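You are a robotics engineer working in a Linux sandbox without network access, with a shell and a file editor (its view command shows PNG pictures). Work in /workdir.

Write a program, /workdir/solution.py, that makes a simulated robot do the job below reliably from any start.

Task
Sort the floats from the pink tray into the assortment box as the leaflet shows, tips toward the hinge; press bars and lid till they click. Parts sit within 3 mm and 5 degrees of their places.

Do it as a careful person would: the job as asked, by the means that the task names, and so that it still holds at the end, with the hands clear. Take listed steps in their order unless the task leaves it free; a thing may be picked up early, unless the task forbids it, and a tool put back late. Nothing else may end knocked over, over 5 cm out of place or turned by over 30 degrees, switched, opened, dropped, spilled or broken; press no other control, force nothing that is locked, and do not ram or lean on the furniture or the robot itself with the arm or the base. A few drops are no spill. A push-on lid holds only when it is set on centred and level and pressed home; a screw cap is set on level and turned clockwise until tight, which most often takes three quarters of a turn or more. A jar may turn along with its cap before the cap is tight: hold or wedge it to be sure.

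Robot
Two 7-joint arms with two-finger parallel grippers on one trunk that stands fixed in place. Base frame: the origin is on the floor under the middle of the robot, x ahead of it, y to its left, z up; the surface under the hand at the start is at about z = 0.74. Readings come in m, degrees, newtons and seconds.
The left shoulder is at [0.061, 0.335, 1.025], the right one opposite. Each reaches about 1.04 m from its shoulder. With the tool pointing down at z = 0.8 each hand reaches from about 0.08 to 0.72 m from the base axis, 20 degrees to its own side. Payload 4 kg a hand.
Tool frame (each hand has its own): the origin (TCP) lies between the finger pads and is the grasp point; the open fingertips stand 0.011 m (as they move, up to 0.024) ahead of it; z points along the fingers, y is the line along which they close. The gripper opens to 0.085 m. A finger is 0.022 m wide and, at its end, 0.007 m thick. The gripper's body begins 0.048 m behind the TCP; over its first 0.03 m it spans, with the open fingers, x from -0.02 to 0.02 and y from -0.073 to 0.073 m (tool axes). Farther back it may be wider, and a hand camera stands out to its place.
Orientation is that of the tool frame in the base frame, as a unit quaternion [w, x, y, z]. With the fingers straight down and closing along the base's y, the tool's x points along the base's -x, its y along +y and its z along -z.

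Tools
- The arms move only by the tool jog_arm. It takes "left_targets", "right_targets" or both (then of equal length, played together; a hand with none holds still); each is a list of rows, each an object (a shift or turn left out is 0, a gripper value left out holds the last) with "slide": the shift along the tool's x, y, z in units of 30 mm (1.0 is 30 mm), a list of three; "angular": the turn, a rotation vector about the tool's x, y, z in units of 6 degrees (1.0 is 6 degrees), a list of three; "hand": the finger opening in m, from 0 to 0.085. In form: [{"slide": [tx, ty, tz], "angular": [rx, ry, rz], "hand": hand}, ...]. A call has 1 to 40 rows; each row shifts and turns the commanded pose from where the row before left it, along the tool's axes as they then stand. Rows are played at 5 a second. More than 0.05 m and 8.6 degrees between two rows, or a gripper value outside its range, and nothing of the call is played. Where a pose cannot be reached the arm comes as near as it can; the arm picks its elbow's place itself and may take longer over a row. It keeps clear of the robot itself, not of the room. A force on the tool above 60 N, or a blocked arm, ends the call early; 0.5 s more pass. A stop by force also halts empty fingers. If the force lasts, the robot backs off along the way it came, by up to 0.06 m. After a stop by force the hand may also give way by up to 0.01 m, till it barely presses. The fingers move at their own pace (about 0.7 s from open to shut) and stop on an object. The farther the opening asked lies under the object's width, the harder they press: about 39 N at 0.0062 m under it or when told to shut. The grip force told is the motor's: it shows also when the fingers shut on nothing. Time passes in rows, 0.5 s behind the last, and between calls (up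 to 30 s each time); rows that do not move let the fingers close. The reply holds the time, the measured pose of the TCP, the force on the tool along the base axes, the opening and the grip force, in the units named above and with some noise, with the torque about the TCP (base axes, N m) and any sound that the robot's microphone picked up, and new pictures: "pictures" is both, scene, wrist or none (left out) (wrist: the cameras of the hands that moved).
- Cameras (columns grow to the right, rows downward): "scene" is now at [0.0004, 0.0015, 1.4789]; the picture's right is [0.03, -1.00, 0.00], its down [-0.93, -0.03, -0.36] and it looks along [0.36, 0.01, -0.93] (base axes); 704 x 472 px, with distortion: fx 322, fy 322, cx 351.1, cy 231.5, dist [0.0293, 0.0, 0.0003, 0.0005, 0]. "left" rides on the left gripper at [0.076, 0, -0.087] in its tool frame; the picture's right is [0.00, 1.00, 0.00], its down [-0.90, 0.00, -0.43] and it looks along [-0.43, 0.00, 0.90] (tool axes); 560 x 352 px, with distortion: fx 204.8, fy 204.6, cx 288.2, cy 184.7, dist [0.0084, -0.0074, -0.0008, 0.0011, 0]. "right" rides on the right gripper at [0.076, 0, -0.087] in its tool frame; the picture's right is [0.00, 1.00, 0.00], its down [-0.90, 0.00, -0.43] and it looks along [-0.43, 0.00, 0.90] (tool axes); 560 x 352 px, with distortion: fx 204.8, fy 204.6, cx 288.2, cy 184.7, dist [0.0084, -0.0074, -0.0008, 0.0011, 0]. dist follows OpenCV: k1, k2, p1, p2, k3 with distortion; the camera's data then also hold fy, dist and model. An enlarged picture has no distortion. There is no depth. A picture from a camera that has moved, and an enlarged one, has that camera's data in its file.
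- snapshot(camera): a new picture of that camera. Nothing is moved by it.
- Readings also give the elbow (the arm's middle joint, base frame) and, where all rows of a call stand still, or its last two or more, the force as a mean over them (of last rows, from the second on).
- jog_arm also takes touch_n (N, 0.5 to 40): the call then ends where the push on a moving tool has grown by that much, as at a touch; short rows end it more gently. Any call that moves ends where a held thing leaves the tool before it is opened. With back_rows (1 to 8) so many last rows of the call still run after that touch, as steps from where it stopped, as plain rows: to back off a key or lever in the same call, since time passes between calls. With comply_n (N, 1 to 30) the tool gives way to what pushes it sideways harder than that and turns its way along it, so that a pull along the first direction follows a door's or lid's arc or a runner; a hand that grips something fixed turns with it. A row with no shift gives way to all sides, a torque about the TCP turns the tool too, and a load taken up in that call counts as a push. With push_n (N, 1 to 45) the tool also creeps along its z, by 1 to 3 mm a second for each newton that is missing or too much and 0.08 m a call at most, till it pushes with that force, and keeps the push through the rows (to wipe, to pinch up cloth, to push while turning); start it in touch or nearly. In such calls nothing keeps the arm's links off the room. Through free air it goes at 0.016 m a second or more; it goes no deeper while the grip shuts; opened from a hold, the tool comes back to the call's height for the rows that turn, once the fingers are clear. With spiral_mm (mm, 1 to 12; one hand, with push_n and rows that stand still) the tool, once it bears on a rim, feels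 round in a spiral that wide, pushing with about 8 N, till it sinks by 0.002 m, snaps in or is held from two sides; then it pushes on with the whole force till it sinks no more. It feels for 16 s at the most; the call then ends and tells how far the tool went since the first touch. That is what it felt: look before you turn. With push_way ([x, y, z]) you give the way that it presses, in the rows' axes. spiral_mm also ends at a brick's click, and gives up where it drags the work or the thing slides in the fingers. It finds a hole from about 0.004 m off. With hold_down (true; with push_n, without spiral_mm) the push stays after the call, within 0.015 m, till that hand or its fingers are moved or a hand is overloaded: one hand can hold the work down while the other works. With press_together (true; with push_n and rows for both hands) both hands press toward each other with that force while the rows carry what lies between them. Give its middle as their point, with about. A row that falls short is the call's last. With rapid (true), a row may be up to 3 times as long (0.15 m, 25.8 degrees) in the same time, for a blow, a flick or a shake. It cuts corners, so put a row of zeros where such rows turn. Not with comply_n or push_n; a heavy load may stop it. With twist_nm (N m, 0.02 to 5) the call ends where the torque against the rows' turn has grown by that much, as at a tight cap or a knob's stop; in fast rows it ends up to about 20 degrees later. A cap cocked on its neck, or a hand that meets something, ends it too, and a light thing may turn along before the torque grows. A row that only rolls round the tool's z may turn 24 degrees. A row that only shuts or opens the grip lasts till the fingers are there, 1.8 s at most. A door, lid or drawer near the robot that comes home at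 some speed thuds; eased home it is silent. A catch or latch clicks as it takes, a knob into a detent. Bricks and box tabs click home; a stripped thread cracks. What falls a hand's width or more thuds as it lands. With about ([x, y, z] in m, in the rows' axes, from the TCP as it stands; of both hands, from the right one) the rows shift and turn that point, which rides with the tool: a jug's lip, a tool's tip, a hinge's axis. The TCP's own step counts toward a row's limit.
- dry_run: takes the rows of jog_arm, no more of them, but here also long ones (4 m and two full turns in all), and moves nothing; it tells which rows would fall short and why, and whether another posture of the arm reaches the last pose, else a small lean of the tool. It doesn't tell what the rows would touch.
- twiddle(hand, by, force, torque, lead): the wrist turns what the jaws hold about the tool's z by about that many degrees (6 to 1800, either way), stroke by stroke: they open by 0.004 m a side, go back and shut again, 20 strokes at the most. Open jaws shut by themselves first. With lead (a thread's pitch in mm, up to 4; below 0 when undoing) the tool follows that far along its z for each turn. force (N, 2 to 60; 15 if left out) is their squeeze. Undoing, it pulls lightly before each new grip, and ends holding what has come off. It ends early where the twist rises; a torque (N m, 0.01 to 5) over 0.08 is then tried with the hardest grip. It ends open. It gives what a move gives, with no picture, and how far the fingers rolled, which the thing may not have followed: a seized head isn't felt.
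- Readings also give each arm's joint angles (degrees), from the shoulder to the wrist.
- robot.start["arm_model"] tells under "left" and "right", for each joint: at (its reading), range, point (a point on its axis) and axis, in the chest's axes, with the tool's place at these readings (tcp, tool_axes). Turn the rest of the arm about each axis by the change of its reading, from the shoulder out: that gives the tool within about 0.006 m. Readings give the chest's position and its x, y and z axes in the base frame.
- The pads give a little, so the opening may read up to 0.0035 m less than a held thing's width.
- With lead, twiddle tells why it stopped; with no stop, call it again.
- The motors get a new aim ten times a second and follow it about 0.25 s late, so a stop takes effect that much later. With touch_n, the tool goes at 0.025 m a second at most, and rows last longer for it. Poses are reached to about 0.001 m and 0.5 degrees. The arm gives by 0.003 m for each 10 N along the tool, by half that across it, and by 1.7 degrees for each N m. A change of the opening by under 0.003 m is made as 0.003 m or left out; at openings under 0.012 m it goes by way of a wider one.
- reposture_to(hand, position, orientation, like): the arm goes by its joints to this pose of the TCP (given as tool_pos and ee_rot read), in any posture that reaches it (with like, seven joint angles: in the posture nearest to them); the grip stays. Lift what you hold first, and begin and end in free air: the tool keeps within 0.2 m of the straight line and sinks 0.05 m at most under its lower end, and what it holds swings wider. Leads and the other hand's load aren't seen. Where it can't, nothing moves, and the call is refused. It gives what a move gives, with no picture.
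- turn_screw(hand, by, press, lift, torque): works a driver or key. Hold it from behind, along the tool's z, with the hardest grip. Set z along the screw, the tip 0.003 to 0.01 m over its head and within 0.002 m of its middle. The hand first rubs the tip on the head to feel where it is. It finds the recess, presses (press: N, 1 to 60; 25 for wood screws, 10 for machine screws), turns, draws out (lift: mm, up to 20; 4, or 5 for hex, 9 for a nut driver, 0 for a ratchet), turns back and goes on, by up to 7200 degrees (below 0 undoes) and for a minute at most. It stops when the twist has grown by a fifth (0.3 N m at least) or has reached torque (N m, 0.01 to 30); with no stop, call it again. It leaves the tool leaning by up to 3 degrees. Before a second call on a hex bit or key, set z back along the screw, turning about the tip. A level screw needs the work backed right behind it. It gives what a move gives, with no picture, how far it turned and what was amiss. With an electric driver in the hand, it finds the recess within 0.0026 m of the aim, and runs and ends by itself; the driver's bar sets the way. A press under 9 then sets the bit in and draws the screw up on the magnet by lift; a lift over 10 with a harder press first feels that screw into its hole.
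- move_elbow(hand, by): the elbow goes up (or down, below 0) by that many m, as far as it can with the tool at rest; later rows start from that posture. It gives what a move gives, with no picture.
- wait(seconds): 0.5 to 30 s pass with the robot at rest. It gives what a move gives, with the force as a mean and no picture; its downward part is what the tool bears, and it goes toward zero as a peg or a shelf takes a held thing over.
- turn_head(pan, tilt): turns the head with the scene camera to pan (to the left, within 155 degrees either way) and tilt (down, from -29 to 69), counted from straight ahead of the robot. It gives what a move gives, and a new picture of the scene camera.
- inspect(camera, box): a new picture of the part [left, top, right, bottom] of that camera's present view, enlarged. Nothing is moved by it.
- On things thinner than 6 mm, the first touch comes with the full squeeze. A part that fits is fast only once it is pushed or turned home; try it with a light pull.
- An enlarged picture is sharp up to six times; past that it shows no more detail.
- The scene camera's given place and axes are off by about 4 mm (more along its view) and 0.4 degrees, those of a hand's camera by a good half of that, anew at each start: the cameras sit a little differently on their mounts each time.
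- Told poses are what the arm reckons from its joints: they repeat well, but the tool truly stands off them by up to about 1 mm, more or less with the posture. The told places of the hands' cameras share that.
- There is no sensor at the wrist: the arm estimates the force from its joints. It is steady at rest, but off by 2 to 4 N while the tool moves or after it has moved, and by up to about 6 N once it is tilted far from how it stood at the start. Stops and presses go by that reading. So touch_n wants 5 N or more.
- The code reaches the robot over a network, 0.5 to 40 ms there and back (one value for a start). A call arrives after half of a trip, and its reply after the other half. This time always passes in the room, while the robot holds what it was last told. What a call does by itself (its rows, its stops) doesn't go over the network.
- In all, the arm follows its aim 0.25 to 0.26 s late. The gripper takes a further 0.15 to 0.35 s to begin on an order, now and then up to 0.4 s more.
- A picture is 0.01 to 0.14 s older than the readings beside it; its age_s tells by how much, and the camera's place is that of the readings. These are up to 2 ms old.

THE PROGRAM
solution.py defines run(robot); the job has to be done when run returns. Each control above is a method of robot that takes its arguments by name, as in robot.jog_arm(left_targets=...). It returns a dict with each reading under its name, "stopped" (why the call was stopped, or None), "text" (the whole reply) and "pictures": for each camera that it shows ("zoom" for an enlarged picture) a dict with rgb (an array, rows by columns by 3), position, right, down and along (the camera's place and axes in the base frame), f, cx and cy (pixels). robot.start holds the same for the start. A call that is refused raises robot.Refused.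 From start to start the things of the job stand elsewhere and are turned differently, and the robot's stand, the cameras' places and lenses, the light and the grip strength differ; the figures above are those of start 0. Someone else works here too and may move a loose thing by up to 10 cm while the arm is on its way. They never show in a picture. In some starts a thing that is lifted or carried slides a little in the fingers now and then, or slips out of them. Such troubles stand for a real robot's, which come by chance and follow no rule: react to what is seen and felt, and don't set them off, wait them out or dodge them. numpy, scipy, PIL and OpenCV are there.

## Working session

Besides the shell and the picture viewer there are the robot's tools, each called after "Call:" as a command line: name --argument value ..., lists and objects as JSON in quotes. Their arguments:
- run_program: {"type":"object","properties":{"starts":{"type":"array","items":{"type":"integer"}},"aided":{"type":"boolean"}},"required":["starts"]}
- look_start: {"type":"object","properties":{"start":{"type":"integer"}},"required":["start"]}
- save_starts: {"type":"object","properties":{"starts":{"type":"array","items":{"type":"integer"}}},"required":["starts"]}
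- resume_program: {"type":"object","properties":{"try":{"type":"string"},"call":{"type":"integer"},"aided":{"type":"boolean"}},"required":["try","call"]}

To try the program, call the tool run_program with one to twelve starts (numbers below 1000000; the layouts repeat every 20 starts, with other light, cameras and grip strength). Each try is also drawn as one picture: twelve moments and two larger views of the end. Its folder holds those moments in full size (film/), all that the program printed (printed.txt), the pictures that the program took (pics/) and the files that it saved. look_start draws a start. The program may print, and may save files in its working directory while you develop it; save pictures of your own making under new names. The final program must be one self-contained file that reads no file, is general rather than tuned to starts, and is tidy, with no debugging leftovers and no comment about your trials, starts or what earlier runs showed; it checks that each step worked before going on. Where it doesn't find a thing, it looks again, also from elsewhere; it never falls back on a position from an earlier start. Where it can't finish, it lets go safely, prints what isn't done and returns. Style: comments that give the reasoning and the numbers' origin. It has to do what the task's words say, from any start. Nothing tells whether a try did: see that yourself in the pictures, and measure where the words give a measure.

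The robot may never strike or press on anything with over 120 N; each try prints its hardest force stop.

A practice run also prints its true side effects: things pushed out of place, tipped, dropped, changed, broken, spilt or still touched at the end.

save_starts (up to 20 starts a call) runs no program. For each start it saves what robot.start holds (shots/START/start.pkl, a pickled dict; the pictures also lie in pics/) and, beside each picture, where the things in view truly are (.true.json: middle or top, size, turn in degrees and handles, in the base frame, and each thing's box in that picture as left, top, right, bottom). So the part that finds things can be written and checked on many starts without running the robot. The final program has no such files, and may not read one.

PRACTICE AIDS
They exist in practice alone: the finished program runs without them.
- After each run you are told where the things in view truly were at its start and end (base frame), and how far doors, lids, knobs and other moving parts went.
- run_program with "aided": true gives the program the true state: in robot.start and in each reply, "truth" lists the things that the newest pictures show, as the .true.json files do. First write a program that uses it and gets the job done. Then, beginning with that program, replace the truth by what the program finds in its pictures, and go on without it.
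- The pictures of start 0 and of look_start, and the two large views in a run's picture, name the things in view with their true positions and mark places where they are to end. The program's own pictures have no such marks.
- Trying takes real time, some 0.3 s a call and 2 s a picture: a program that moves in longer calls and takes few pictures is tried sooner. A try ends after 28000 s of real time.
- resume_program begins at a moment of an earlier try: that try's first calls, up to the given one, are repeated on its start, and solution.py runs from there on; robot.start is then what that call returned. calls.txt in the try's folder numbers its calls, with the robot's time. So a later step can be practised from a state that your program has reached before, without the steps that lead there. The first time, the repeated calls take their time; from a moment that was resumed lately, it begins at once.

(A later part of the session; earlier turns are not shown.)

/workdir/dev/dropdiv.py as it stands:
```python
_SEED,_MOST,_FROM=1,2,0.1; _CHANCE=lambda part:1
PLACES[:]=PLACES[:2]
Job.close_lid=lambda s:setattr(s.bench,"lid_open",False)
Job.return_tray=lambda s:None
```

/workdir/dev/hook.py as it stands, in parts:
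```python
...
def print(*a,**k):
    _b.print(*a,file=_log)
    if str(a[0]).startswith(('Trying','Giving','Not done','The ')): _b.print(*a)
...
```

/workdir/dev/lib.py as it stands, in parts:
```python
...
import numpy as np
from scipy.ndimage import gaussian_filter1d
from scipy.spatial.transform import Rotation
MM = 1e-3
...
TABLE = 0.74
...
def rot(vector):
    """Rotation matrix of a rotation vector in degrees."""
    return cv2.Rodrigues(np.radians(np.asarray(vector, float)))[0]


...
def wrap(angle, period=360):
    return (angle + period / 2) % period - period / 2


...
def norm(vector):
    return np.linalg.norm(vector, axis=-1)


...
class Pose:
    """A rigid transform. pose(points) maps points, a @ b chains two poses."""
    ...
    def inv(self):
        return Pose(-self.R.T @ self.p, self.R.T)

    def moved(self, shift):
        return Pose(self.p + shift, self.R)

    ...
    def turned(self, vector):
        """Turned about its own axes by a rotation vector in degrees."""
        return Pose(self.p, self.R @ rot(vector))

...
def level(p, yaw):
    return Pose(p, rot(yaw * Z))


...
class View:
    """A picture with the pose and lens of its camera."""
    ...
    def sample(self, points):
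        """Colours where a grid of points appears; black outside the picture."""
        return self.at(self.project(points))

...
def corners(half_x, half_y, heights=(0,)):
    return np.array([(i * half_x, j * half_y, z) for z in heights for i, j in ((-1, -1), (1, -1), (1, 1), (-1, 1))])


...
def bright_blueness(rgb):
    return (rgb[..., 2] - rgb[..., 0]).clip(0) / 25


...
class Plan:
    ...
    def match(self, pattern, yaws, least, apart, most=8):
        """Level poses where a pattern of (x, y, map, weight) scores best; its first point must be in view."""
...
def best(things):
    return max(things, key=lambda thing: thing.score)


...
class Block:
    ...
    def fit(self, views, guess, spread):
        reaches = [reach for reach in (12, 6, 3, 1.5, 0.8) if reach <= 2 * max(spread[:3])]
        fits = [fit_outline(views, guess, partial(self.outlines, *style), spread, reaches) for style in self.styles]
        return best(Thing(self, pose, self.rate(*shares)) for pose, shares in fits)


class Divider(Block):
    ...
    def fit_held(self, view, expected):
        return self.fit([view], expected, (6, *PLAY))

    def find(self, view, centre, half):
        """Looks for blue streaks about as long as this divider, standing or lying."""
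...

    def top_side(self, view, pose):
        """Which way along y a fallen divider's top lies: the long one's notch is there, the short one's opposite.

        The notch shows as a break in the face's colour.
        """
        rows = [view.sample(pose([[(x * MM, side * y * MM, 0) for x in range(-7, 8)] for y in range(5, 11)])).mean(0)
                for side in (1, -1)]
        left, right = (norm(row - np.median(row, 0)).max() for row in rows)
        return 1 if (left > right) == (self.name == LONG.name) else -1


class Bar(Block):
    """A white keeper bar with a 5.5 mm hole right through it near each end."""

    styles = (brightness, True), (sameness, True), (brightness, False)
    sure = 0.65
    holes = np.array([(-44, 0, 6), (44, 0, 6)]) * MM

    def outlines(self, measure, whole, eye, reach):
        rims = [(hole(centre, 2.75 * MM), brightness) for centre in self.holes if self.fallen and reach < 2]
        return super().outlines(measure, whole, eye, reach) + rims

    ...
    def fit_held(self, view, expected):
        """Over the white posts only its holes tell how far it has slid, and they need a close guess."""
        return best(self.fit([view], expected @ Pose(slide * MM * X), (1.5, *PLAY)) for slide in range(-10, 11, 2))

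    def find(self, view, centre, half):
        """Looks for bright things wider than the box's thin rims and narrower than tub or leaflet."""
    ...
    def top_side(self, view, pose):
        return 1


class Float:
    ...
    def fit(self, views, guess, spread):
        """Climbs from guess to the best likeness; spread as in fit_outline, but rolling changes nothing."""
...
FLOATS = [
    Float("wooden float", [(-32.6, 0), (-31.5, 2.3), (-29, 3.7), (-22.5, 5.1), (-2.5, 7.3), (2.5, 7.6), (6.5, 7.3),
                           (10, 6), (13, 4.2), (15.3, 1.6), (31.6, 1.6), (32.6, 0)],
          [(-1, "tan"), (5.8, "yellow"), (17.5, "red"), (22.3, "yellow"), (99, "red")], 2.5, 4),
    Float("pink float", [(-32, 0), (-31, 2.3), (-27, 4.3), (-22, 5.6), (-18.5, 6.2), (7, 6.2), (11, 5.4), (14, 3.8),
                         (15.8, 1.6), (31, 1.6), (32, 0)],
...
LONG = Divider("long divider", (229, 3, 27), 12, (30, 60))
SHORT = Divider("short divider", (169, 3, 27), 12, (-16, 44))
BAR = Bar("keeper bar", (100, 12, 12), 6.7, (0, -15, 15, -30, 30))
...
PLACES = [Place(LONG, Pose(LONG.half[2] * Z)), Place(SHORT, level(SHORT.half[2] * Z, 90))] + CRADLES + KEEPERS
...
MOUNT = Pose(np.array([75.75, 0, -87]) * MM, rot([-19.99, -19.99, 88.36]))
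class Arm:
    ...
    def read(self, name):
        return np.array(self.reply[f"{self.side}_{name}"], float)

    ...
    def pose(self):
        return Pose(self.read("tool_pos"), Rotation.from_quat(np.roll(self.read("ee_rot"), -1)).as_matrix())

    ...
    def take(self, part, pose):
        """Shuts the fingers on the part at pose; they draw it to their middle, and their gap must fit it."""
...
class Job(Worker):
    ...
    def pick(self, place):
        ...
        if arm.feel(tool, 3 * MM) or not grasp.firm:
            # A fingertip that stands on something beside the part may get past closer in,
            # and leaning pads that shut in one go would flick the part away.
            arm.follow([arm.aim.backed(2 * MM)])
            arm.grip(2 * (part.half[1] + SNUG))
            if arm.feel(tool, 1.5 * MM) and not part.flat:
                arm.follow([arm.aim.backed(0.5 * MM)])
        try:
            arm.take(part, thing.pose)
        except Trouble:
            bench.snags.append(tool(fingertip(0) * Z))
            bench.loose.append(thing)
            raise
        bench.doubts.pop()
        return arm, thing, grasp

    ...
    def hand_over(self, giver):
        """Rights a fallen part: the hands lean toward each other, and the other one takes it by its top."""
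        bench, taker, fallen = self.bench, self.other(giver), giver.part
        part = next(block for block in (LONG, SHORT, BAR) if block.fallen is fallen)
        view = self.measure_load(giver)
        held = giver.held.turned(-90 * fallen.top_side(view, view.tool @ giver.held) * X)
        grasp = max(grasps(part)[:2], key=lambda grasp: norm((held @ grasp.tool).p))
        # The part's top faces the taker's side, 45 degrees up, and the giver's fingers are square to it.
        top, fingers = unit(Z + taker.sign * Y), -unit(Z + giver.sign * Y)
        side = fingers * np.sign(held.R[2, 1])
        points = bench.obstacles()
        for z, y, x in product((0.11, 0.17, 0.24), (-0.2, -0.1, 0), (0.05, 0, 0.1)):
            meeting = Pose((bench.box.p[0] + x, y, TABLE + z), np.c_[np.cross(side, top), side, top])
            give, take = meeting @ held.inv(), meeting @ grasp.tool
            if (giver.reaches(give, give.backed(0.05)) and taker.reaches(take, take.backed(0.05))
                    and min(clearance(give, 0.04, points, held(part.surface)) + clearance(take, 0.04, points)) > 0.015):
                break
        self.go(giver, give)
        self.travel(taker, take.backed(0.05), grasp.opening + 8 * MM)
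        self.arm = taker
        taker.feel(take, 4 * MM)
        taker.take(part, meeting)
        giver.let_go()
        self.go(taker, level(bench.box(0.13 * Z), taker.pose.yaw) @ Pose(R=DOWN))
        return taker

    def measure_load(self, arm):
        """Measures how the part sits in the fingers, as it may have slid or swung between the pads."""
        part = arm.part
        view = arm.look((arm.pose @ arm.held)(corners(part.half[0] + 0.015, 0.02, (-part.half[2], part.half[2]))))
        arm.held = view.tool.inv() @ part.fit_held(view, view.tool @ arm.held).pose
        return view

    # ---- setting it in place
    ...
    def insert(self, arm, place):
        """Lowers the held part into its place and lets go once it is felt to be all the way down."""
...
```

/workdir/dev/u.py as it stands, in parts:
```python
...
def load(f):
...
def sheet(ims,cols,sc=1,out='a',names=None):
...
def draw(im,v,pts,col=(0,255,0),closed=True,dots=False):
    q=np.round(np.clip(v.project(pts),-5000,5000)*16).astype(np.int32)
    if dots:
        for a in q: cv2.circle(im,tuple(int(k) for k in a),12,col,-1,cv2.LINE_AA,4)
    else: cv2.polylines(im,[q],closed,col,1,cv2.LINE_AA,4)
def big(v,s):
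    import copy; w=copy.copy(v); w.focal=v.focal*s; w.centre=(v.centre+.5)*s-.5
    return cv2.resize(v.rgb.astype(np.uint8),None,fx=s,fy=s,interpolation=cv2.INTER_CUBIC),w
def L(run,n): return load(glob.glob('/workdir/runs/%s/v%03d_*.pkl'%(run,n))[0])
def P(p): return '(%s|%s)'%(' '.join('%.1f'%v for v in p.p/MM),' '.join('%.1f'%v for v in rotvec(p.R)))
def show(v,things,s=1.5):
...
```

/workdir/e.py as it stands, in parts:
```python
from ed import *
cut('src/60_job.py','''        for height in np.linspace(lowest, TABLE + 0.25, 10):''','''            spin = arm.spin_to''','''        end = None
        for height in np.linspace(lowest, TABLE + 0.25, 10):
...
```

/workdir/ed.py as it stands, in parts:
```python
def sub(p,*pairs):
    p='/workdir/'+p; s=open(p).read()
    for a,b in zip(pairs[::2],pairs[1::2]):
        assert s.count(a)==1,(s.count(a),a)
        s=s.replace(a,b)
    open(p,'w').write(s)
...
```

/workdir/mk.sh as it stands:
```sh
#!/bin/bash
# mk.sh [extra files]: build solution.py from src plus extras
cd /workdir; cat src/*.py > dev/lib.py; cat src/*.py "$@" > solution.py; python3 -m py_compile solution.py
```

View /workdir/val/219.png

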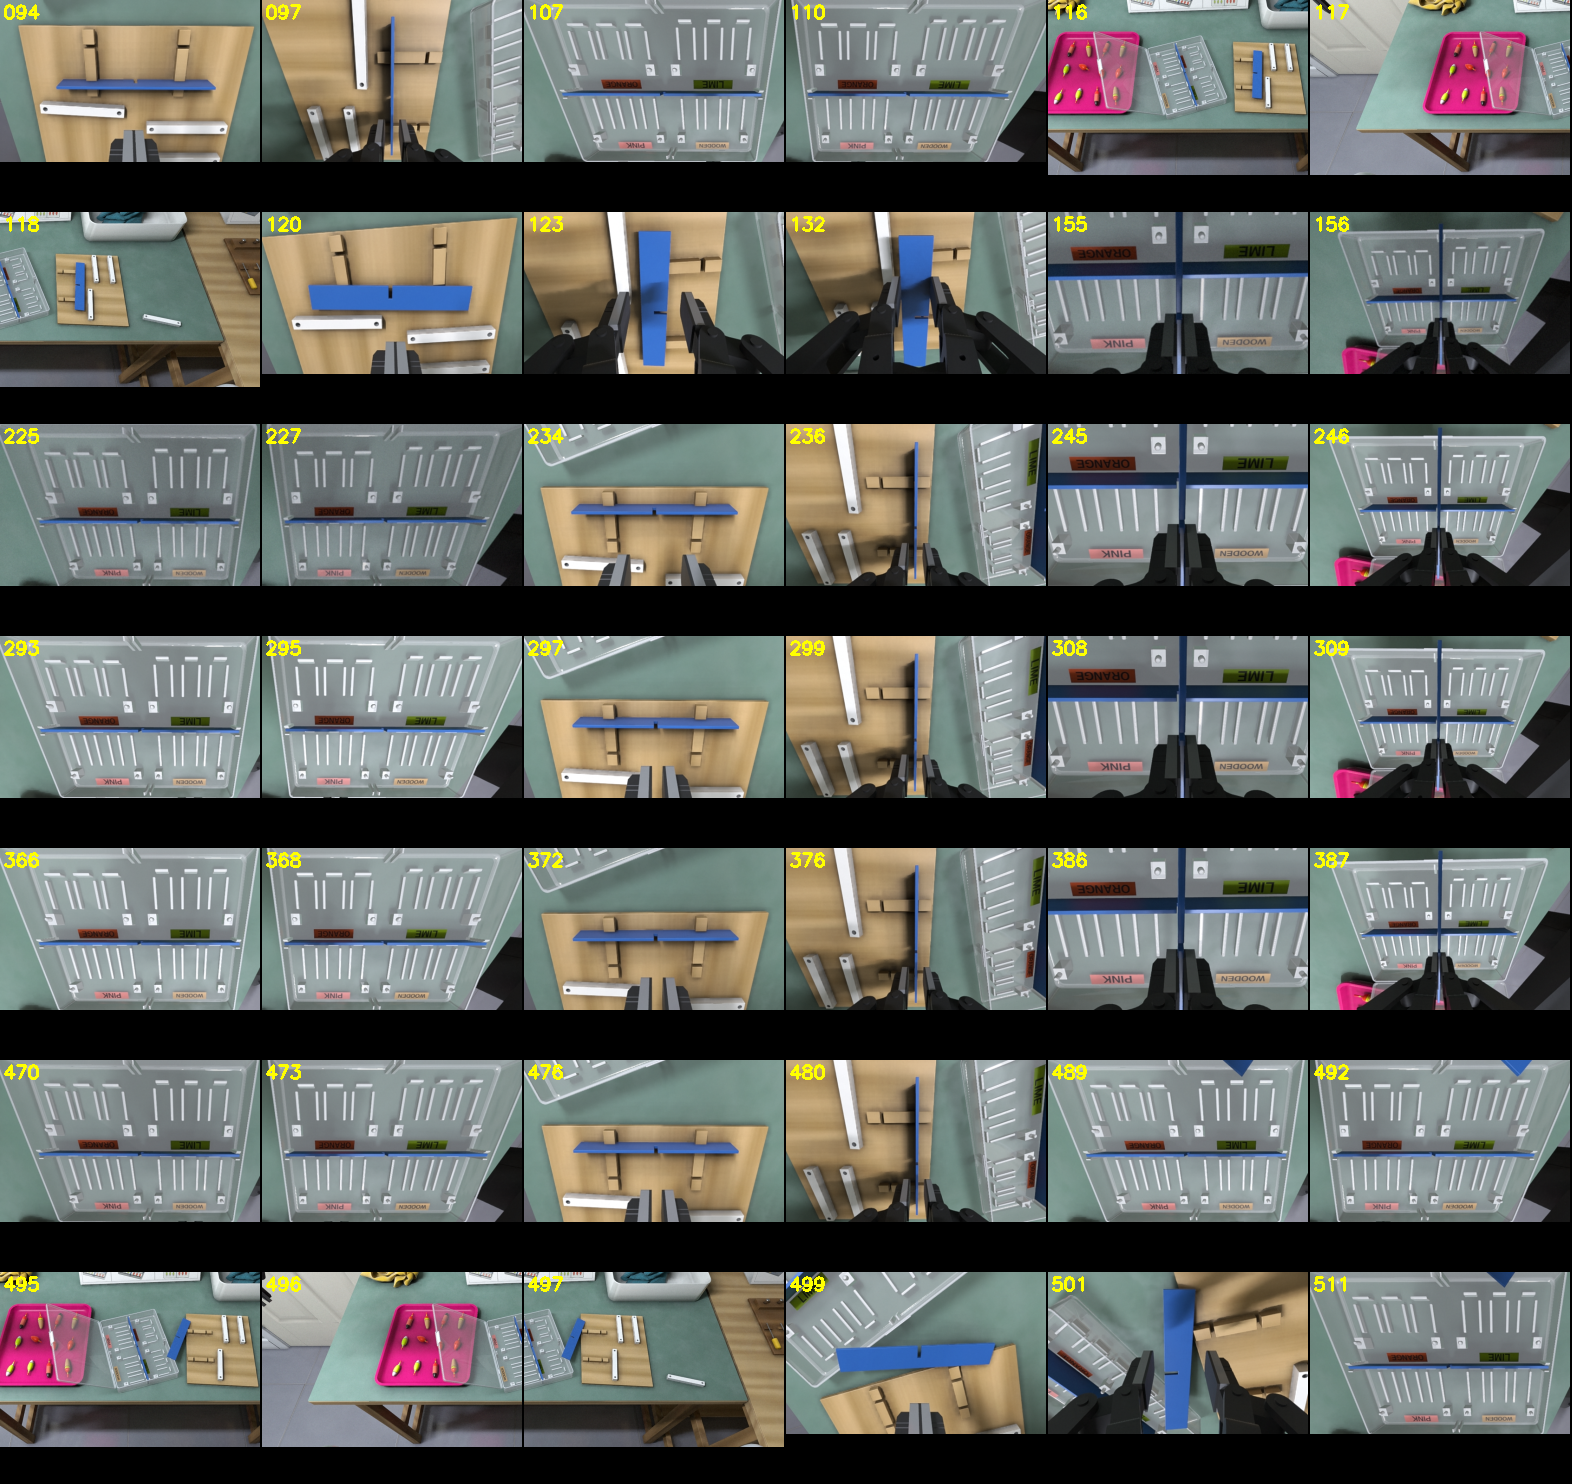

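```bash
cd /workdir; python3 - <<'EOF'
import cv2,glob,numpy as np
ims=[]
for n in ('094','120','123','132','234','236'):
    im=cv2.imread(f'/workdir/runs/036_start219/pics/{n}_zoom.png'); cv2.putText(im,n,(3,22),0,.8,(0,255,255),2); ims.append(cv2.resize(im,(700,440)))
cv2.imwrite('/workdir/val/219b.png',np.vstack([np.hstack(ims[i:i+2]) for i in range(0,6,2)]))
EOF
cat dev/u.py; cat dev/drop.py; cat runs/036_start219/pics/132_zoom.json; grep -l "hand_over" runs/*/log.txt | tr '\n' ' '
```

```text
import sys;sys.tracebacklimit=-3 if 0 else 3
import sys,pickle,glob,re,time
sys.path.insert(0,'/workdir/dev')
from lib import *
np.set_printoptions(suppress=True,precision=2,linewidth=170)
def load(f):
    d=pickle.load(open(f,'rb')); v=View.__new__(View)
    if 'png' in d: d['rgb']=cv2.imdecode(d.pop('png'),1)
    v.rgb=d.pop('rgb').astype(np.float32); v.told=Pose(*d.pop('told')); v.pose=Pose(*d.pop('pose')); v.size=np.array(v.rgb.shape[1::-1])
    for k,x in d.items(): setattr(v,k,Pose(*x[1:]) if isinstance(x,tuple) and len(x)==3 and isinstance(x[0],str) and x[0]=='P' else x)
    if '/007_' in f:
        v.centre=v.centre-0.5
        if hasattr(v,'tool'):
            v.mount=Pose(np.array([75.75,0,-87])*MM,rot([-19.99,-19.99,88.36])); v.tool=Pose(v.tool.p,v.told.R@v.mount.R.T); v.told=v.pose=v.tool@v.mount
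    if re.search(r'/0(09|10|11|12)_',f) and hasattr(v,'tool') and v.pose.p[2]<1.3: v.pose=v.pose@Pose(np.array([0,.38,-1.93])*MM)
    return v
def num(f): return int(re.search(r'start(\d+)',f).group(1))
def files(p): return sorted(glob.glob('/workdir/runs/'+p),key=lambda f:(num(f),f))
def sheet(ims,cols,sc=1,out='a',names=None):
    ims=[np.clip(i,0,255).astype(np.uint8) for i in ims]; ims=[np.dstack([i]*3) if i.ndim==2 else i for i in ims]
    h=max(i.shape[0] for i in ims);w=max(i.shape[1] for i in ims);o=[]
    for n,i in enumerate(ims):
        c=np.zeros((h,w,3),np.uint8);c[:i.shape[0],:i.shape[1]]=i
        c=cv2.resize(c,None,fx=sc,fy=sc,interpolation=cv2.INTER_CUBIC if sc>1 else cv2.INTER_AREA)
        if names: cv2.putText(c,str(names[n]),(3,13),0,0.5,(0,255,255),1)
        o.append(c)
    while len(o)%cols:o.append(o[0]*0)
    cv2.imwrite('/workdir/pics/%s.png'%out,np.vstack([np.hstack(o[r:r+cols]) for r in range(0,len(o),cols)])[...,::-1])
def draw(im,v,pts,col=(0,255,0),closed=True,dots=False):
    q=np.round(np.clip(v.project(pts),-5000,5000)*16).astype(np.int32)
    if dots:
        for a in q: cv2.circle(im,tuple(int(k) for k in a),12,col,-1,cv2.LINE_AA,4)
    else: cv2.polylines(im,[q],closed,col,1,cv2.LINE_AA,4)
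def big(v,s):
    import copy; w=copy.copy(v); w.focal=v.focal*s; w.centre=(v.centre+.5)*s-.5
    return cv2.resize(v.rgb.astype(np.uint8),None,fx=s,fy=s,interpolation=cv2.INTER_CUBIC),w
def L(run,n): return load(glob.glob('/workdir/runs/%s/v%03d_*.pkl'%(run,n))[0])
def P(p): return '(%s|%s)'%(' '.join('%.1f'%v for v in p.p/MM),' '.join('%.1f'%v for v in rotvec(p.R)))
def show(v,things,s=1.5):
    im,w=big(v,s)
    for (part,pose,*_),col in zip(things,[(0,255,0),(255,255,0),(0,255,255)]*20):
        if isinstance(part,Block):
            draw(im,w,pose(part.silhouette(pose.inv()(v.pose.p)).points),col,dots=True)
        else:
            p,n,sg=part.skin(pose.inv()(v.pose.p)); draw(im,w,pose(p[sg==-1]),col,dots=True)
    return im

_follow=Arm.follow; _rng=[None]; _drops=Counter()
def _fo(self,poses,opening=None,**o):
    names=[_sys._getframe(k).f_code.co_name for k in (1,2,3)]
    if _rng[0] is None: _rng[0]=np.random.default_rng(int(self.robot.start['pictures']['scene']['rgb'].sum())+_SEED)
    if self.part and names==['travel','go','insert'] and len(poses)>5:
        place=_sys._getframe(3).f_locals['place']; k=PLACES.index(place)
        if _drops[k]<_MOST and _rng[0].random()<_CHANCE(self.part):
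            _drops[k]+=1; _J[0].tries[_J[0].install,(place,)]=1
            n=min(int(_rng[0].uniform(_FROM,1.1)*len(poses)),len(poses)-1)
            if n>36: _follow(self,poses[:n-5]); poses=poses[n-5:]; n=5
            part,self.part=self.part,None; way=(poses+[poses[-1]]*3)[:n+3]
            _follow(self,way,[part.squeeze]*n+[self.width+.012]*3)
            print('FORCED DROP',part.name,_J[0].bench.box.inv()(poses[n].p)/MM)
            raise Trouble('forced drop')
    return _follow(self,poses,opening,**o)
Arm.follow=_fo
_pr=print
def print(*a,**k):
    if str(a[0]).startswith('Trying'): _b.print(*a,file=_log)
    else: _pr(*a)
{"position": [0.3592, -0.1715, 0.902], "right": [0.1229, 0.9924, -0.0001], "down": [0.8945, -0.1108, 0.4331], "along": [0.4298, -0.0534, -0.9014], "f": 304.9, "cx": 272.9, "cy": 108.0, "age_s": 0.036}runs/019_start15/log.txt runs/022_start11/log.txt runs/023_start1/log.txt runs/026_start11/log.txt runs/026_start2/log.txt runs/027_start2/log.txt runs/027_start8/log.txt runs/028_start0/log.txt runs/028_start11/log.txt runs/028_start17/log.txt runs/028_start2/log.txt runs/028_start8/log.txt runs/029_start0/log.txt runs/029_start11/log.txt runs/029_start2/log.txt runs/029_start8/log.txt runs/030_start15/log.txt runs/030_start19/log.txt runs/031_start111/log.txt 
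```

View /workdir/val/219b.png

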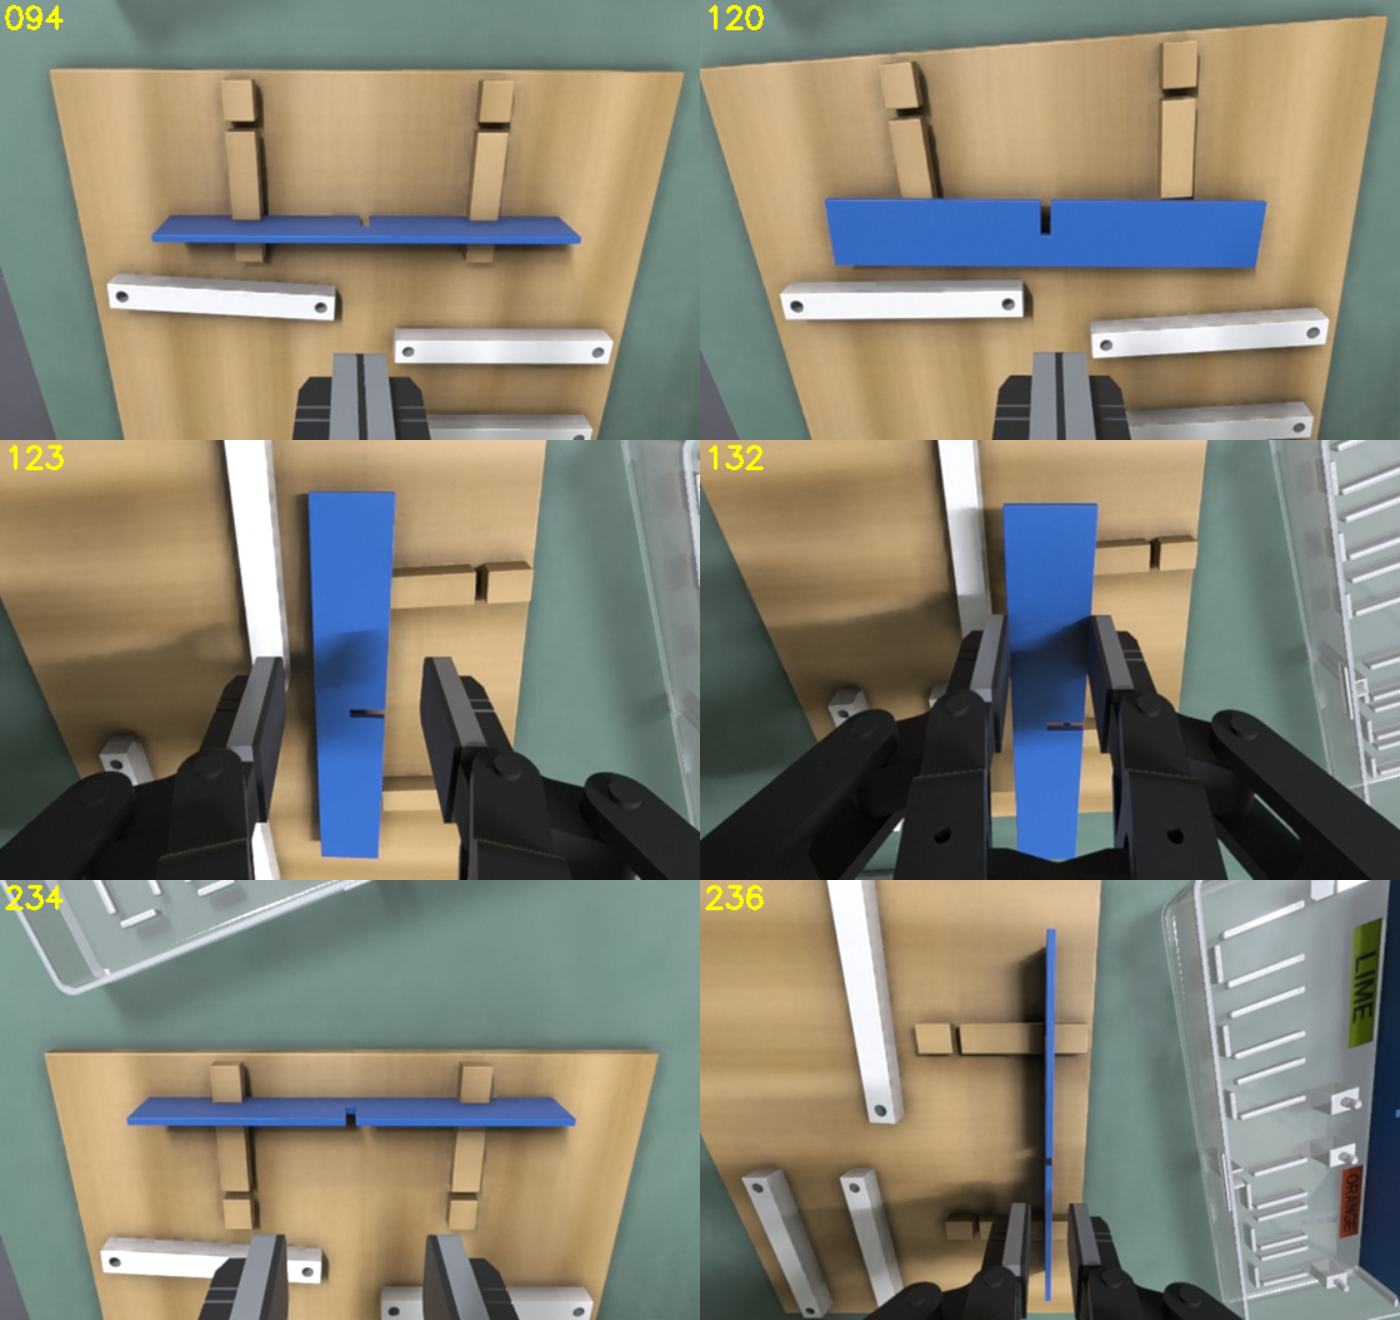

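```bash
cd /workdir; cat >> dev/u.py <<'EOF'
def pic(run,n):
    import json; f='/workdir/runs/%s/pics/%03d_zoom'%(run,n); d=json.load(open(f+'.json')); d['rgb']=cv2.imread(f+'.png')[...,::-1]
    v=View(d); v.tool=v.pose@MOUNT.inv(); return v
EOF
cat > dev/t219.py <<'EOF'
from u import *
far,near,held=(pic('036_start219',n) for n in (120,123,132))
F=SHORT.fallen
t=best(SHORT.find(far,np.array([.47,-.18,TABLE]),(.15,.15))); print(t.part is F,P(t.pose),t.score)
t=F.fit([far,near],t.pose,(2,2,2,.2,3,3)); t=F.fit([near],t.pose,(.5,1,0,0,0,1)); print(P(t.pose),t.score)
print([F.top_side(v,t.pose) for v in (far,near)], P(near.tool),P(held.tool))
ims=[]
for up in (28,31,35,38):
    e=t.pose.moved(up*MM*Z); h=F.fit_held(held,e); print(up,P(e.inv()@h.pose),h.score,F.top_side(held,h.pose))
    rows=[held.sample(h.pose([[(x*MM,s*y*MM,0) for x in range(-7,8)] for y in range(5,11)])).mean(0) for s in (1,-1)]
    print([norm(r-np.median(r,0)).round() for r in rows])
    im=show(held,[h],1.5); w=big(held,1.5)[1]
    for s in (1,-1): draw(im,w,h.pose(corners(7*MM,2.5*MM)+s*7.5*MM*Y),(255,0,0))
    ims.append(im)
sheet(ims,2)
EOF
cd dev; python3 t219.py
```

```text
True (475.1 -185.4 760.2|0.3 3.2 172.7) 0.984375
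(476.5 -183.7 761.6|5.3 2.9 172.4) 0.6526442307692307
[1, 1] (434.2 -179.2 815.9|11.4 179.3 -3.3) (434.6 -180.9 815.2|11.1 179.5 -0.0)
28 (5.4 0.1 0.1|-0.0 -0.2 0.1) 0.578125 1
[array([12.,  7.,  4.,  3.,  1.,  1.,  1.,  0.,  0.,  1.,  2.,  3.,  4.,  5.,  6.], dtype=float32), array([33., 15., 10.,  9.,  8.,  7.,  5.,  3.,  1.,  2.,  4.,  4.,  5.,  5.,  6.], dtype=float32)]
31 (5.6 -0.2 -0.1|-0.0 0.9 0.3) 0.609375 1
[array([40., 28., 19., 12.,  6.,  3.,  2.,  0.,  1.,  1.,  1.,  2.,  2.,  4.,  5.], dtype=float32), array([45., 51., 53., 35., 14., 11., 10.,  8.,  8.,  5.,  2.,  1.,  3.,  3.,  4.], dtype=float32)]
35 (5.4 -0.2 0.4|-0.0 2.6 0.5) 0.7608173076923077 -1
[array([69., 62., 54., 47., 38., 24., 11.,  0.,  8., 13., 17., 18., 20., 20., 21.], dtype=float32), array([59., 54., 48., 47., 15., 52., 61., 60., 38.,  5.,  7.,  8.,  8.,  8., 10.], dtype=float32)]
38 (6.7 -0.4 0.1|-0.0 1.4 0.3) 0.5637019230769231 1
[array([61., 53., 47., 40., 31., 24., 15.,  0., 13., 23., 30., 36., 39., 40., 42.], dtype=float32), array([67., 60., 55., 50., 44., 45.,  5., 58., 64., 61., 34.,  4.,  7.,  7.,  8.], dtype=float32)]
```

View /workdir/pics/a.png

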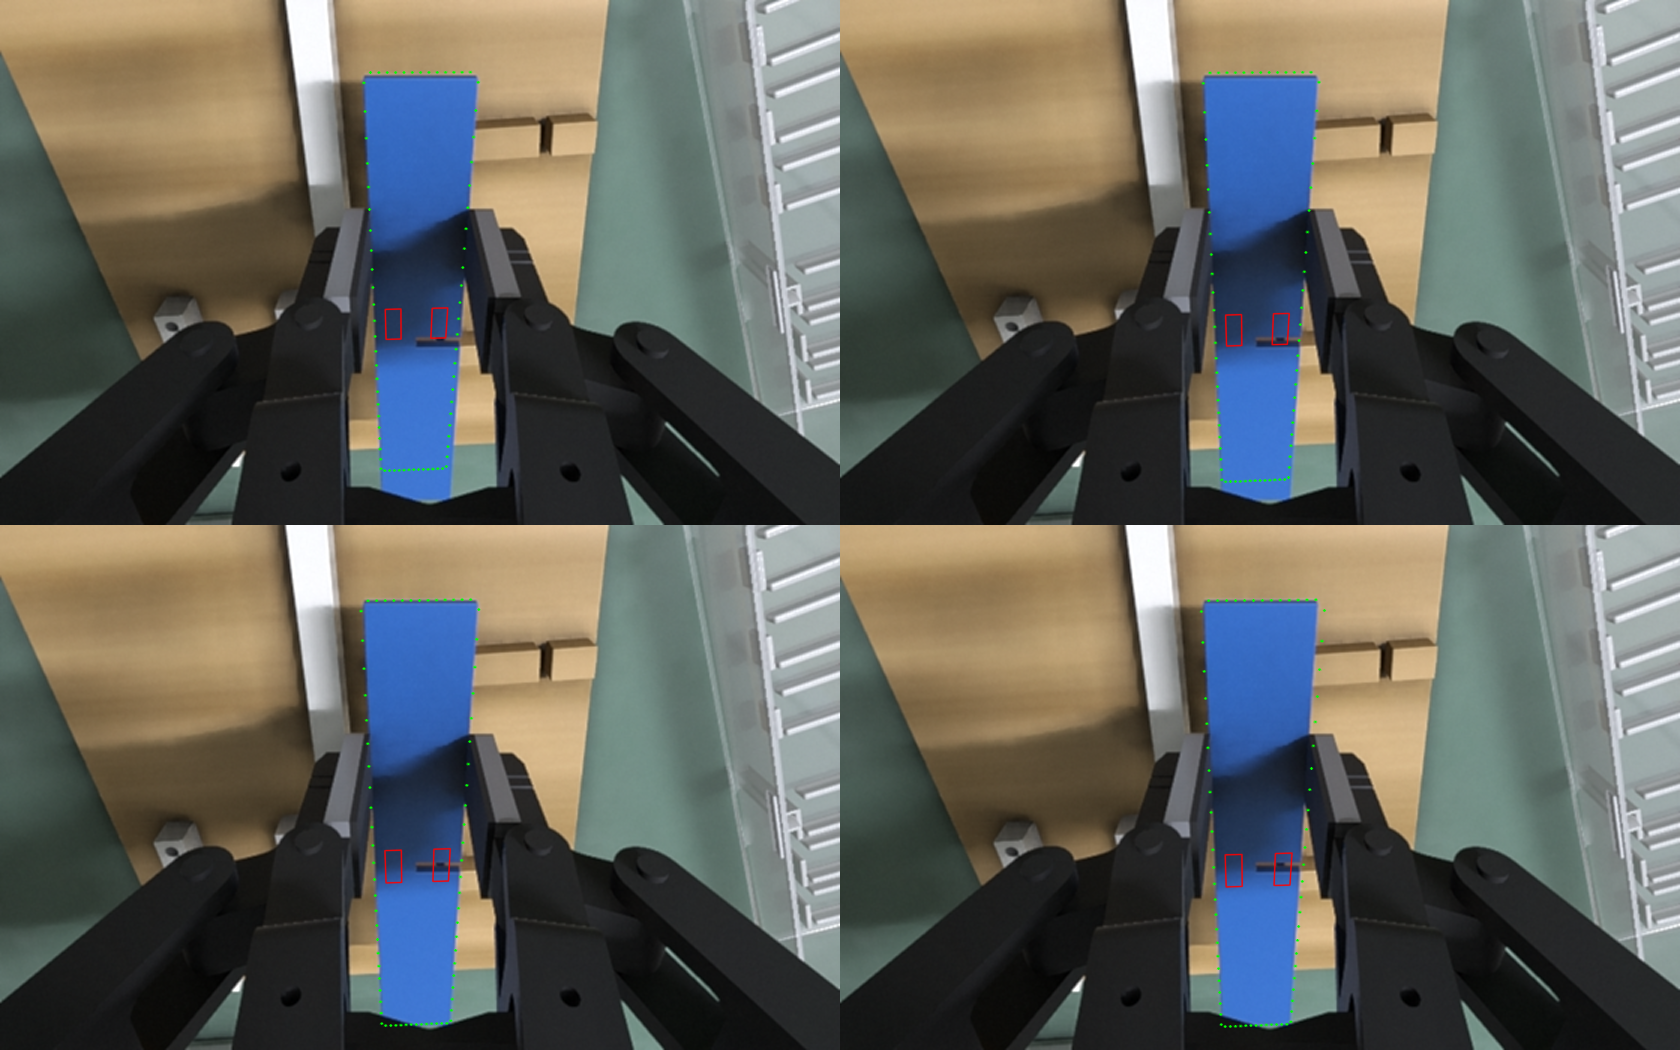

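```bash
cd /workdir/dev; cat > tnotch.py <<'EOF'
from u import *
from scipy.ndimage import grey_closing
def dips(view,pose,m):
    out=[]
    for side in (1,-1):
        row=m(view.sample(pose(np.array([[(x,side*y,0) for x in range(-18,19)] for y in range(4,11)])*MM))).mean(0)
        out.append((grey_closing(row,9)-row).max())
    return '%4.1f/%4.1f'%tuple(out)
def pp(s):
    a=np.array(s.replace('|',' ').split(),float); return Pose(a[:3]*MM,rot(a[3:]))
def rep(n,vs):
    print(n,' | '.join('  '.join(dips(v,p,m) for v,p in vs) for m in (blueness,bright_blueness)))
for f in sorted(glob.glob('/workdir/runs/0[23]*/log.txt')):
    run=f.split('/')[-2]; L_=open(f).read().split('\n'); far=near=None
    for i,l in enumerate(L_):
        if m:=re.match(r'  view v(\d+)_peer',l): far=int(m[1])
        if m:=re.match(r'  view v(\d+)_pick',l):
            near=int(m[1]); m=re.match(r'  fit pick (\w+) divider\* \((.*?)\) (\S+)',L_[i+2])
            if m and float(m[3])>.43:
                try: rep('%s %d %s %s'%(run,near,m[1][0],m[3]),[(L(run,k),pp(m[2])) for k in (far,near)])
                except IndexError: pass
far,near,held=(pic('036_start219',n) for n in (120,123,132))
p=pp('476.5 -183.7 761.6|5.3 2.9 172.4'); rep('219',[(far,p),(near,p),(held,SHORT.fallen.fit_held(held,p.moved(.035*Z)).pose)])
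EOF
python3 tnotch.py
```

```text
026_start11 23 s 0.77  0.1/ 3.1   0.1/ 1.9 |  0.1/ 4.2   0.0/ 2.8
026_start11 30 s 0.97  0.1/ 2.0   0.1/ 2.3 |  0.1/ 2.4   0.3/ 3.2
026_start11 70 s 0.91  0.1/ 2.1   0.1/ 1.7 |  0.1/ 2.6   0.1/ 3.1
027_start0 16 l 0.99  3.3/ 0.1   2.6/ 0.0 |  4.6/ 0.0   4.5/ 0.0
027_start0 23 l 0.95  3.2/ 0.0   0.7/ 0.0 |  4.6/ 0.1   3.2/ 0.0
027_start0 38 l 0.63  5.9/ 0.0   5.3/ 0.0 |  5.5/ 0.0   4.9/ 0.0
027_start0 47 l 0.90  5.7/ 0.0   1.3/ 0.0 |  5.4/ 0.0   4.5/ 0.0
027_start0 55 l 0.91  5.9/ 0.0   1.2/ 0.0 |  5.9/ 0.0   4.6/ 0.0
027_start0 64 l 0.98  3.0/ 0.0   1.3/ 0.0 |  4.0/ 0.1   4.7/ 0.0
027_start0 72 l 0.66  6.0/ 0.1   5.4/ 0.0 |  6.1/ 0.0   5.3/ 0.1
027_start0 85 l 0.67  3.3/ 0.0   1.0/ 0.1 |  4.5/ 0.0   4.1/ 0.0
027_start11 24 l 1.00  3.3/ 0.1   2.1/ 0.1 |  4.8/ 0.0   3.7/ 0.0
027_start11 31 l 1.00  5.3/ 0.1   2.6/ 0.1 |  5.1/ 0.1   3.5/ 0.0
027_start11 38 l 1.00  5.3/ 0.0   2.4/ 0.1 |  5.2/ 0.1   4.0/ 0.1
027_start11 46 l 0.90  4.4/ 0.1   0.4/ 0.1 |  5.9/ 0.1   4.3/ 0.1
027_start11 57 l 0.88  2.7/ 0.0   0.3/ 0.0 |  4.5/ 0.1   4.0/ 0.1
027_start11 72 l 0.77  3.4/ 0.0   2.1/ 0.1 |  4.9/ 0.0   3.9/ 0.1
027_start17 24 l 0.97  0.0/ 2.9   0.0/ 1.6 |  0.0/ 5.0   0.1/ 3.4Traceback (most recent call last):
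  File "/workdir/dev/tnotch.py", line 18, in <module>
    near=int(m[1]); m=re.match(r'  fit pick (\w+) divider\* \((.*?)\) (\S+)',L_[i+2])
                                                                             ~~^^^^^
IndexError: list index out of range
```

```bash
cd /workdir/dev; sed -i "s/.split('\\\\n'); far/.split('\\\\n')+['']*3; far/" tnotch.py; python3 tnotch.py > /tmp/n.txt; wc -l /tmp/n.txt; tail -1 /tmp/n.txt; python3 - <<'EOF'
import re,numpy as np
r=[]
for l in open('/tmp/n.txt'):
    a=np.array(re.findall(r'([\d.]+)/ *([\d.]+)',l.split('|')[1]),float)[:2]; d=a[:,0]-a[:,1]
    r.append((abs(d.sum()),d[0]*d[1]>0,l.strip()))
print('agree',sum(x[1] for x in r),len(r))
for x in sorted(r)[:6]: print(x[2])
EOF
```

```text
58 /tmp/n.txt
219  0.0/ 5.3   0.2/ 3.1   0.0/ 2.1 |  0.0/ 5.6   0.5/ 4.5   0.1/ 2.9
agree 58 58
026_start11 30 s 0.97  0.1/ 2.0   0.1/ 2.3 |  0.1/ 2.4   0.3/ 3.2
026_start11 70 s 0.91  0.1/ 2.1   0.1/ 1.7 |  0.1/ 2.6   0.1/ 3.1
028_start17 70 s 0.49  4.9/ 0.1   0.5/ 0.0 |  4.0/ 0.1   2.2/ 0.1
029_start2 53 s 0.97  0.1/ 2.1   0.1/ 2.4 |  0.2/ 3.3   0.2/ 3.7
027_start8 33 s 0.94  1.3/ 0.1   2.6/ 0.1 |  4.1/ 0.1   2.9/ 0.2
029_start2 16 l 0.98  0.1/ 2.8   0.1/ 1.5 |  0.1/ 4.9   0.1/ 2.0
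```

```bash
cd /workdir; cat ed.py; grep -n "top_side\|top_left" src/*.py; python3 - <<'EOF'
from ed import *
s=open('src/40_parts.py').read()
if 'top_side' in s:
    a=s.index('    def top_side(self, view, pose):\n        """Which'); b=s.index('\n\nclass Bar(Block)')
    s=s[:a]+'''    def top_left(self, views, pose):
        """A fallen divider's pose, turned so that its top lies toward +y; only the long one is notched there.

        The 4 mm notch shows as a narrow dip in the blue, which the edge of a shadow does not give.
        """
        strip = np.array([[(x, y, 0) for x in range(-20, 21)] for y in range(4, 11)]) * MM

        def dip(way):
            return sum(black_tophat(bright_blueness(view.sample(way(strip))).mean(0), 9)[4:-4].max() for view in views)

        return (max if self is LONG.fallen else min)((pose, pose.turned(180 * Z)), key=dip)
'''+s[b:]
    s=s.replace('''
    def top_side(self, view, pose):
        return 1
''','')
    open('src/40_parts.py','w').write(s)
    sub('src/10_geometry.py','import gaussian_filter1d','import black_tophat, gaussian_filter1d')
    sub('src/60_job.py','arm.take(part, thing.pose)','arm.take(part, part.top_left([far, near], thing.pose) if part.flat else thing.pose)',
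'''        view = self.measure_load(giver)
        held = giver.held.turned(-90 * fallen.top_side(view, view.tool @ giver.held) * X)
''','''        self.measure_load(giver)
        held = giver.held.turned(-90 * X)
''',
'''        side = fingers * np.sign(held.R[2, 1])
''','',
'np.c_[np.cross(side, top), side, top]','np.c_[np.cross(fingers, top), fingers, top]',
'''view.tool @ arm.held).pose
        return view
''','''view.tool @ arm.held).pose
''')
EOF
./mk.sh; awk 'length>120' solution.py; diff old/solution_validated_035_036.py solution.py
cat > val/b.py <<'EOF'
import sys; sys.path.insert(0,'dev')
from lib import *
np.set_printoptions(precision=2,suppress=True)
E={p.name:[] for p in FLOATS+[LONG,SHORT,BAR]}
for f in sys.argv[1:]:
  for line in open(f):
    g=line.split('|'); n,x,y,a=map(float,g[0].split()); box=level((x*MM,y*MM,0),a)
    for part,grp in zip(FLOATS+[LONG,SHORT,BAR],g[1:]):
        for it in grp.split(','):
            x,y,a=map(float,it.split()); p=box.inv()@level((x*MM,y*MM,0),a)
            pl=min((q for q in PLACES if q.part is part),key=lambda q:norm((q.pose.p-p.p)[:2]))
            E[part.name].append((*((p.p-pl.pose.p)[:2]/MM),wrap(p.yaw-pl.pose.yaw,180)))
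for k,v in E.items(): v=np.array(v); print(k.ljust(14),'mean',v.mean(0),'sd',v.std(0),'min',v.min(0),'max',v.max(0))
EOF
python3 val/b.py val/035.txt val/036.txt
python3 - <<'EOF'
import pickle; t=pickle.load(open('/workdir/runs/034_start104/end.pkl','rb')); print(t[0]); print(t[1])
EOF
```

```text
def sub(p,*pairs):
    p='/workdir/'+p; s=open(p).read()
    for a,b in zip(pairs[::2],pairs[1::2]):
        assert s.count(a)==1,(s.count(a),a)
        s=s.replace(a,b)
    open(p,'w').write(s)
def cut(p,a,b,new):
    p='/workdir/'+p; s=open(p).read(); assert s.count(a)==1,(s.count(a),a); i=s.index(a); j=s.index(b,i+1) if b else len(s)
    open(p,'w').write(s[:i]+new+s[j:])
src/40_parts.py:87:    def top_side(self, view, pose):
src/40_parts.py:130:    def top_side(self, view, pose):
src/60_job.py:386:        held = giver.held.turned(-90 * fallen.top_side(view, view.tool @ giver.held) * X)
18c18
< from scipy.ndimage import gaussian_filter1d
---
> from scipy.ndimage import black_tophat, gaussian_filter1d
466,467c466,467
<     def top_side(self, view, pose):
<         """Which way along y a fallen divider's top lies: the long one's notch is there, the short one's opposite.
---
>     def top_left(self, views, pose):
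>         """A fallen divider's pose, turned so that its top lies toward +y; only the long one is notched there.
469c469
<         The notch shows as a break in the face's colour.
---
>         The 4 mm notch shows as a narrow dip in the blue, which the edge of a shadow does not give.
471,474c471,476
<         rows = [view.sample(pose([[(x * MM, side * y * MM, 0) for x in range(-7, 8)] for y in range(5, 11)])).mean(0)
<                 for side in (1, -1)]
<         left, right = (norm(row - np.median(row, 0)).max() for row in rows)
<         return 1 if (left > right) == (self.name == LONG.name) else -1
---
>         strip = np.array([[(x, y, 0) for x in range(-20, 21)] for y in range(4, 11)]) * MM
> 
>         def dip(way):
>             return sum(black_tophat(bright_blueness(view.sample(way(strip))).mean(0), 9)[4:-4].max() for view in views)
> 
>         return (max if self is LONG.fallen else min)((pose, pose.turned(180 * Z)), key=dip)
509,511d510
<     def top_side(self, view, pose):
<         return 1
< 
1514c1513
<             arm.take(part, thing.pose)
---
>             arm.take(part, part.top_left([far, near], thing.pose) if part.flat else thing.pose)
1550,1551c1549,1550
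<         view = self.measure_load(giver)
<         held = giver.held.turned(-90 * fallen.top_side(view, view.tool @ giver.held) * X)
---
>         self.measure_load(giver)
>         held = giver.held.turned(-90 * X)
1555d1553
<         side = fingers * np.sign(held.R[2, 1])
1558c1556
<             meeting = Pose((bench.box.p[0] + x, y, TABLE + z), np.c_[np.cross(side, top), side, top])
---
>             meeting = Pose((bench.box.p[0] + x, y, TABLE + z), np.c_[np.cross(fingers, top), fingers, top])
1577d1574
<         return view
wooden float   mean [-0.26  1.03  0.2 ] sd [0.75 0.76 0.87] min [-2.07 -0.45 -1.  ] max [1.71 2.75 3.  ]
pink float     mean [ 0.34 -0.2  -0.05] sd [0.59 0.7  0.64] min [-1.33 -1.84 -1.  ] max [1.42 1.68 1.  ]
lime float     mean [-0.28 -0.14  0.32] sd [0.63 0.83 0.87] min [-2.03 -1.56 -2.  ] max [1.01 2.34 2.  ]
orange float   mean [-0.45  0.69 -0.03] sd [0.75 0.86 1.49] min [-2.23 -1.07 -3.  ] max [1.57 2.79 3.  ]
long divider   mean [-0.39  0.45  0.  ] sd [0.6 0.5 0. ] min [-1.11 -0.28  0.  ] max [1.   1.07 0.  ]
short divider  mean [-0.24  0.6   0.  ] sd [0.63 0.48 0.  ] min [-1.11 -0.05  0.  ] max [1.05 1.14 0.  ]
keeper bar     mean [-0.1   0.62 -0.1 ] sd [0.45 0.57 0.3 ] min [-0.91 -0.58 -1.  ] max [0.64 2.04 0.  ]
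{'name': 'assortment box', 'centre': [0.489, 0.024, 0.757], 'size': [0.237, 0.178, 0.034], 'yaw': -95.0, 'tilt': 0, 'foot_top_z': [0.74, 0.774]}
{'name': 'big wooden float', 'centre': [0.533, 0.079, 0.75], 'size': [0.065, 0.015, 0.015], 'yaw': -3.0, 'tilt': 4, 'foot_top_z': [0.741, 0.76]}
```

```bash
cd /workdir; sed -i 's/_SEED,_MOST,_FROM=1,2,0.1/_SEED,_MOST,_FROM=1,1,0.1/' dev/dropdiv.py; ./mk.sh dev/hook.py dev/drop.py dev/dropdiv.py
```

```text
(no output)
```

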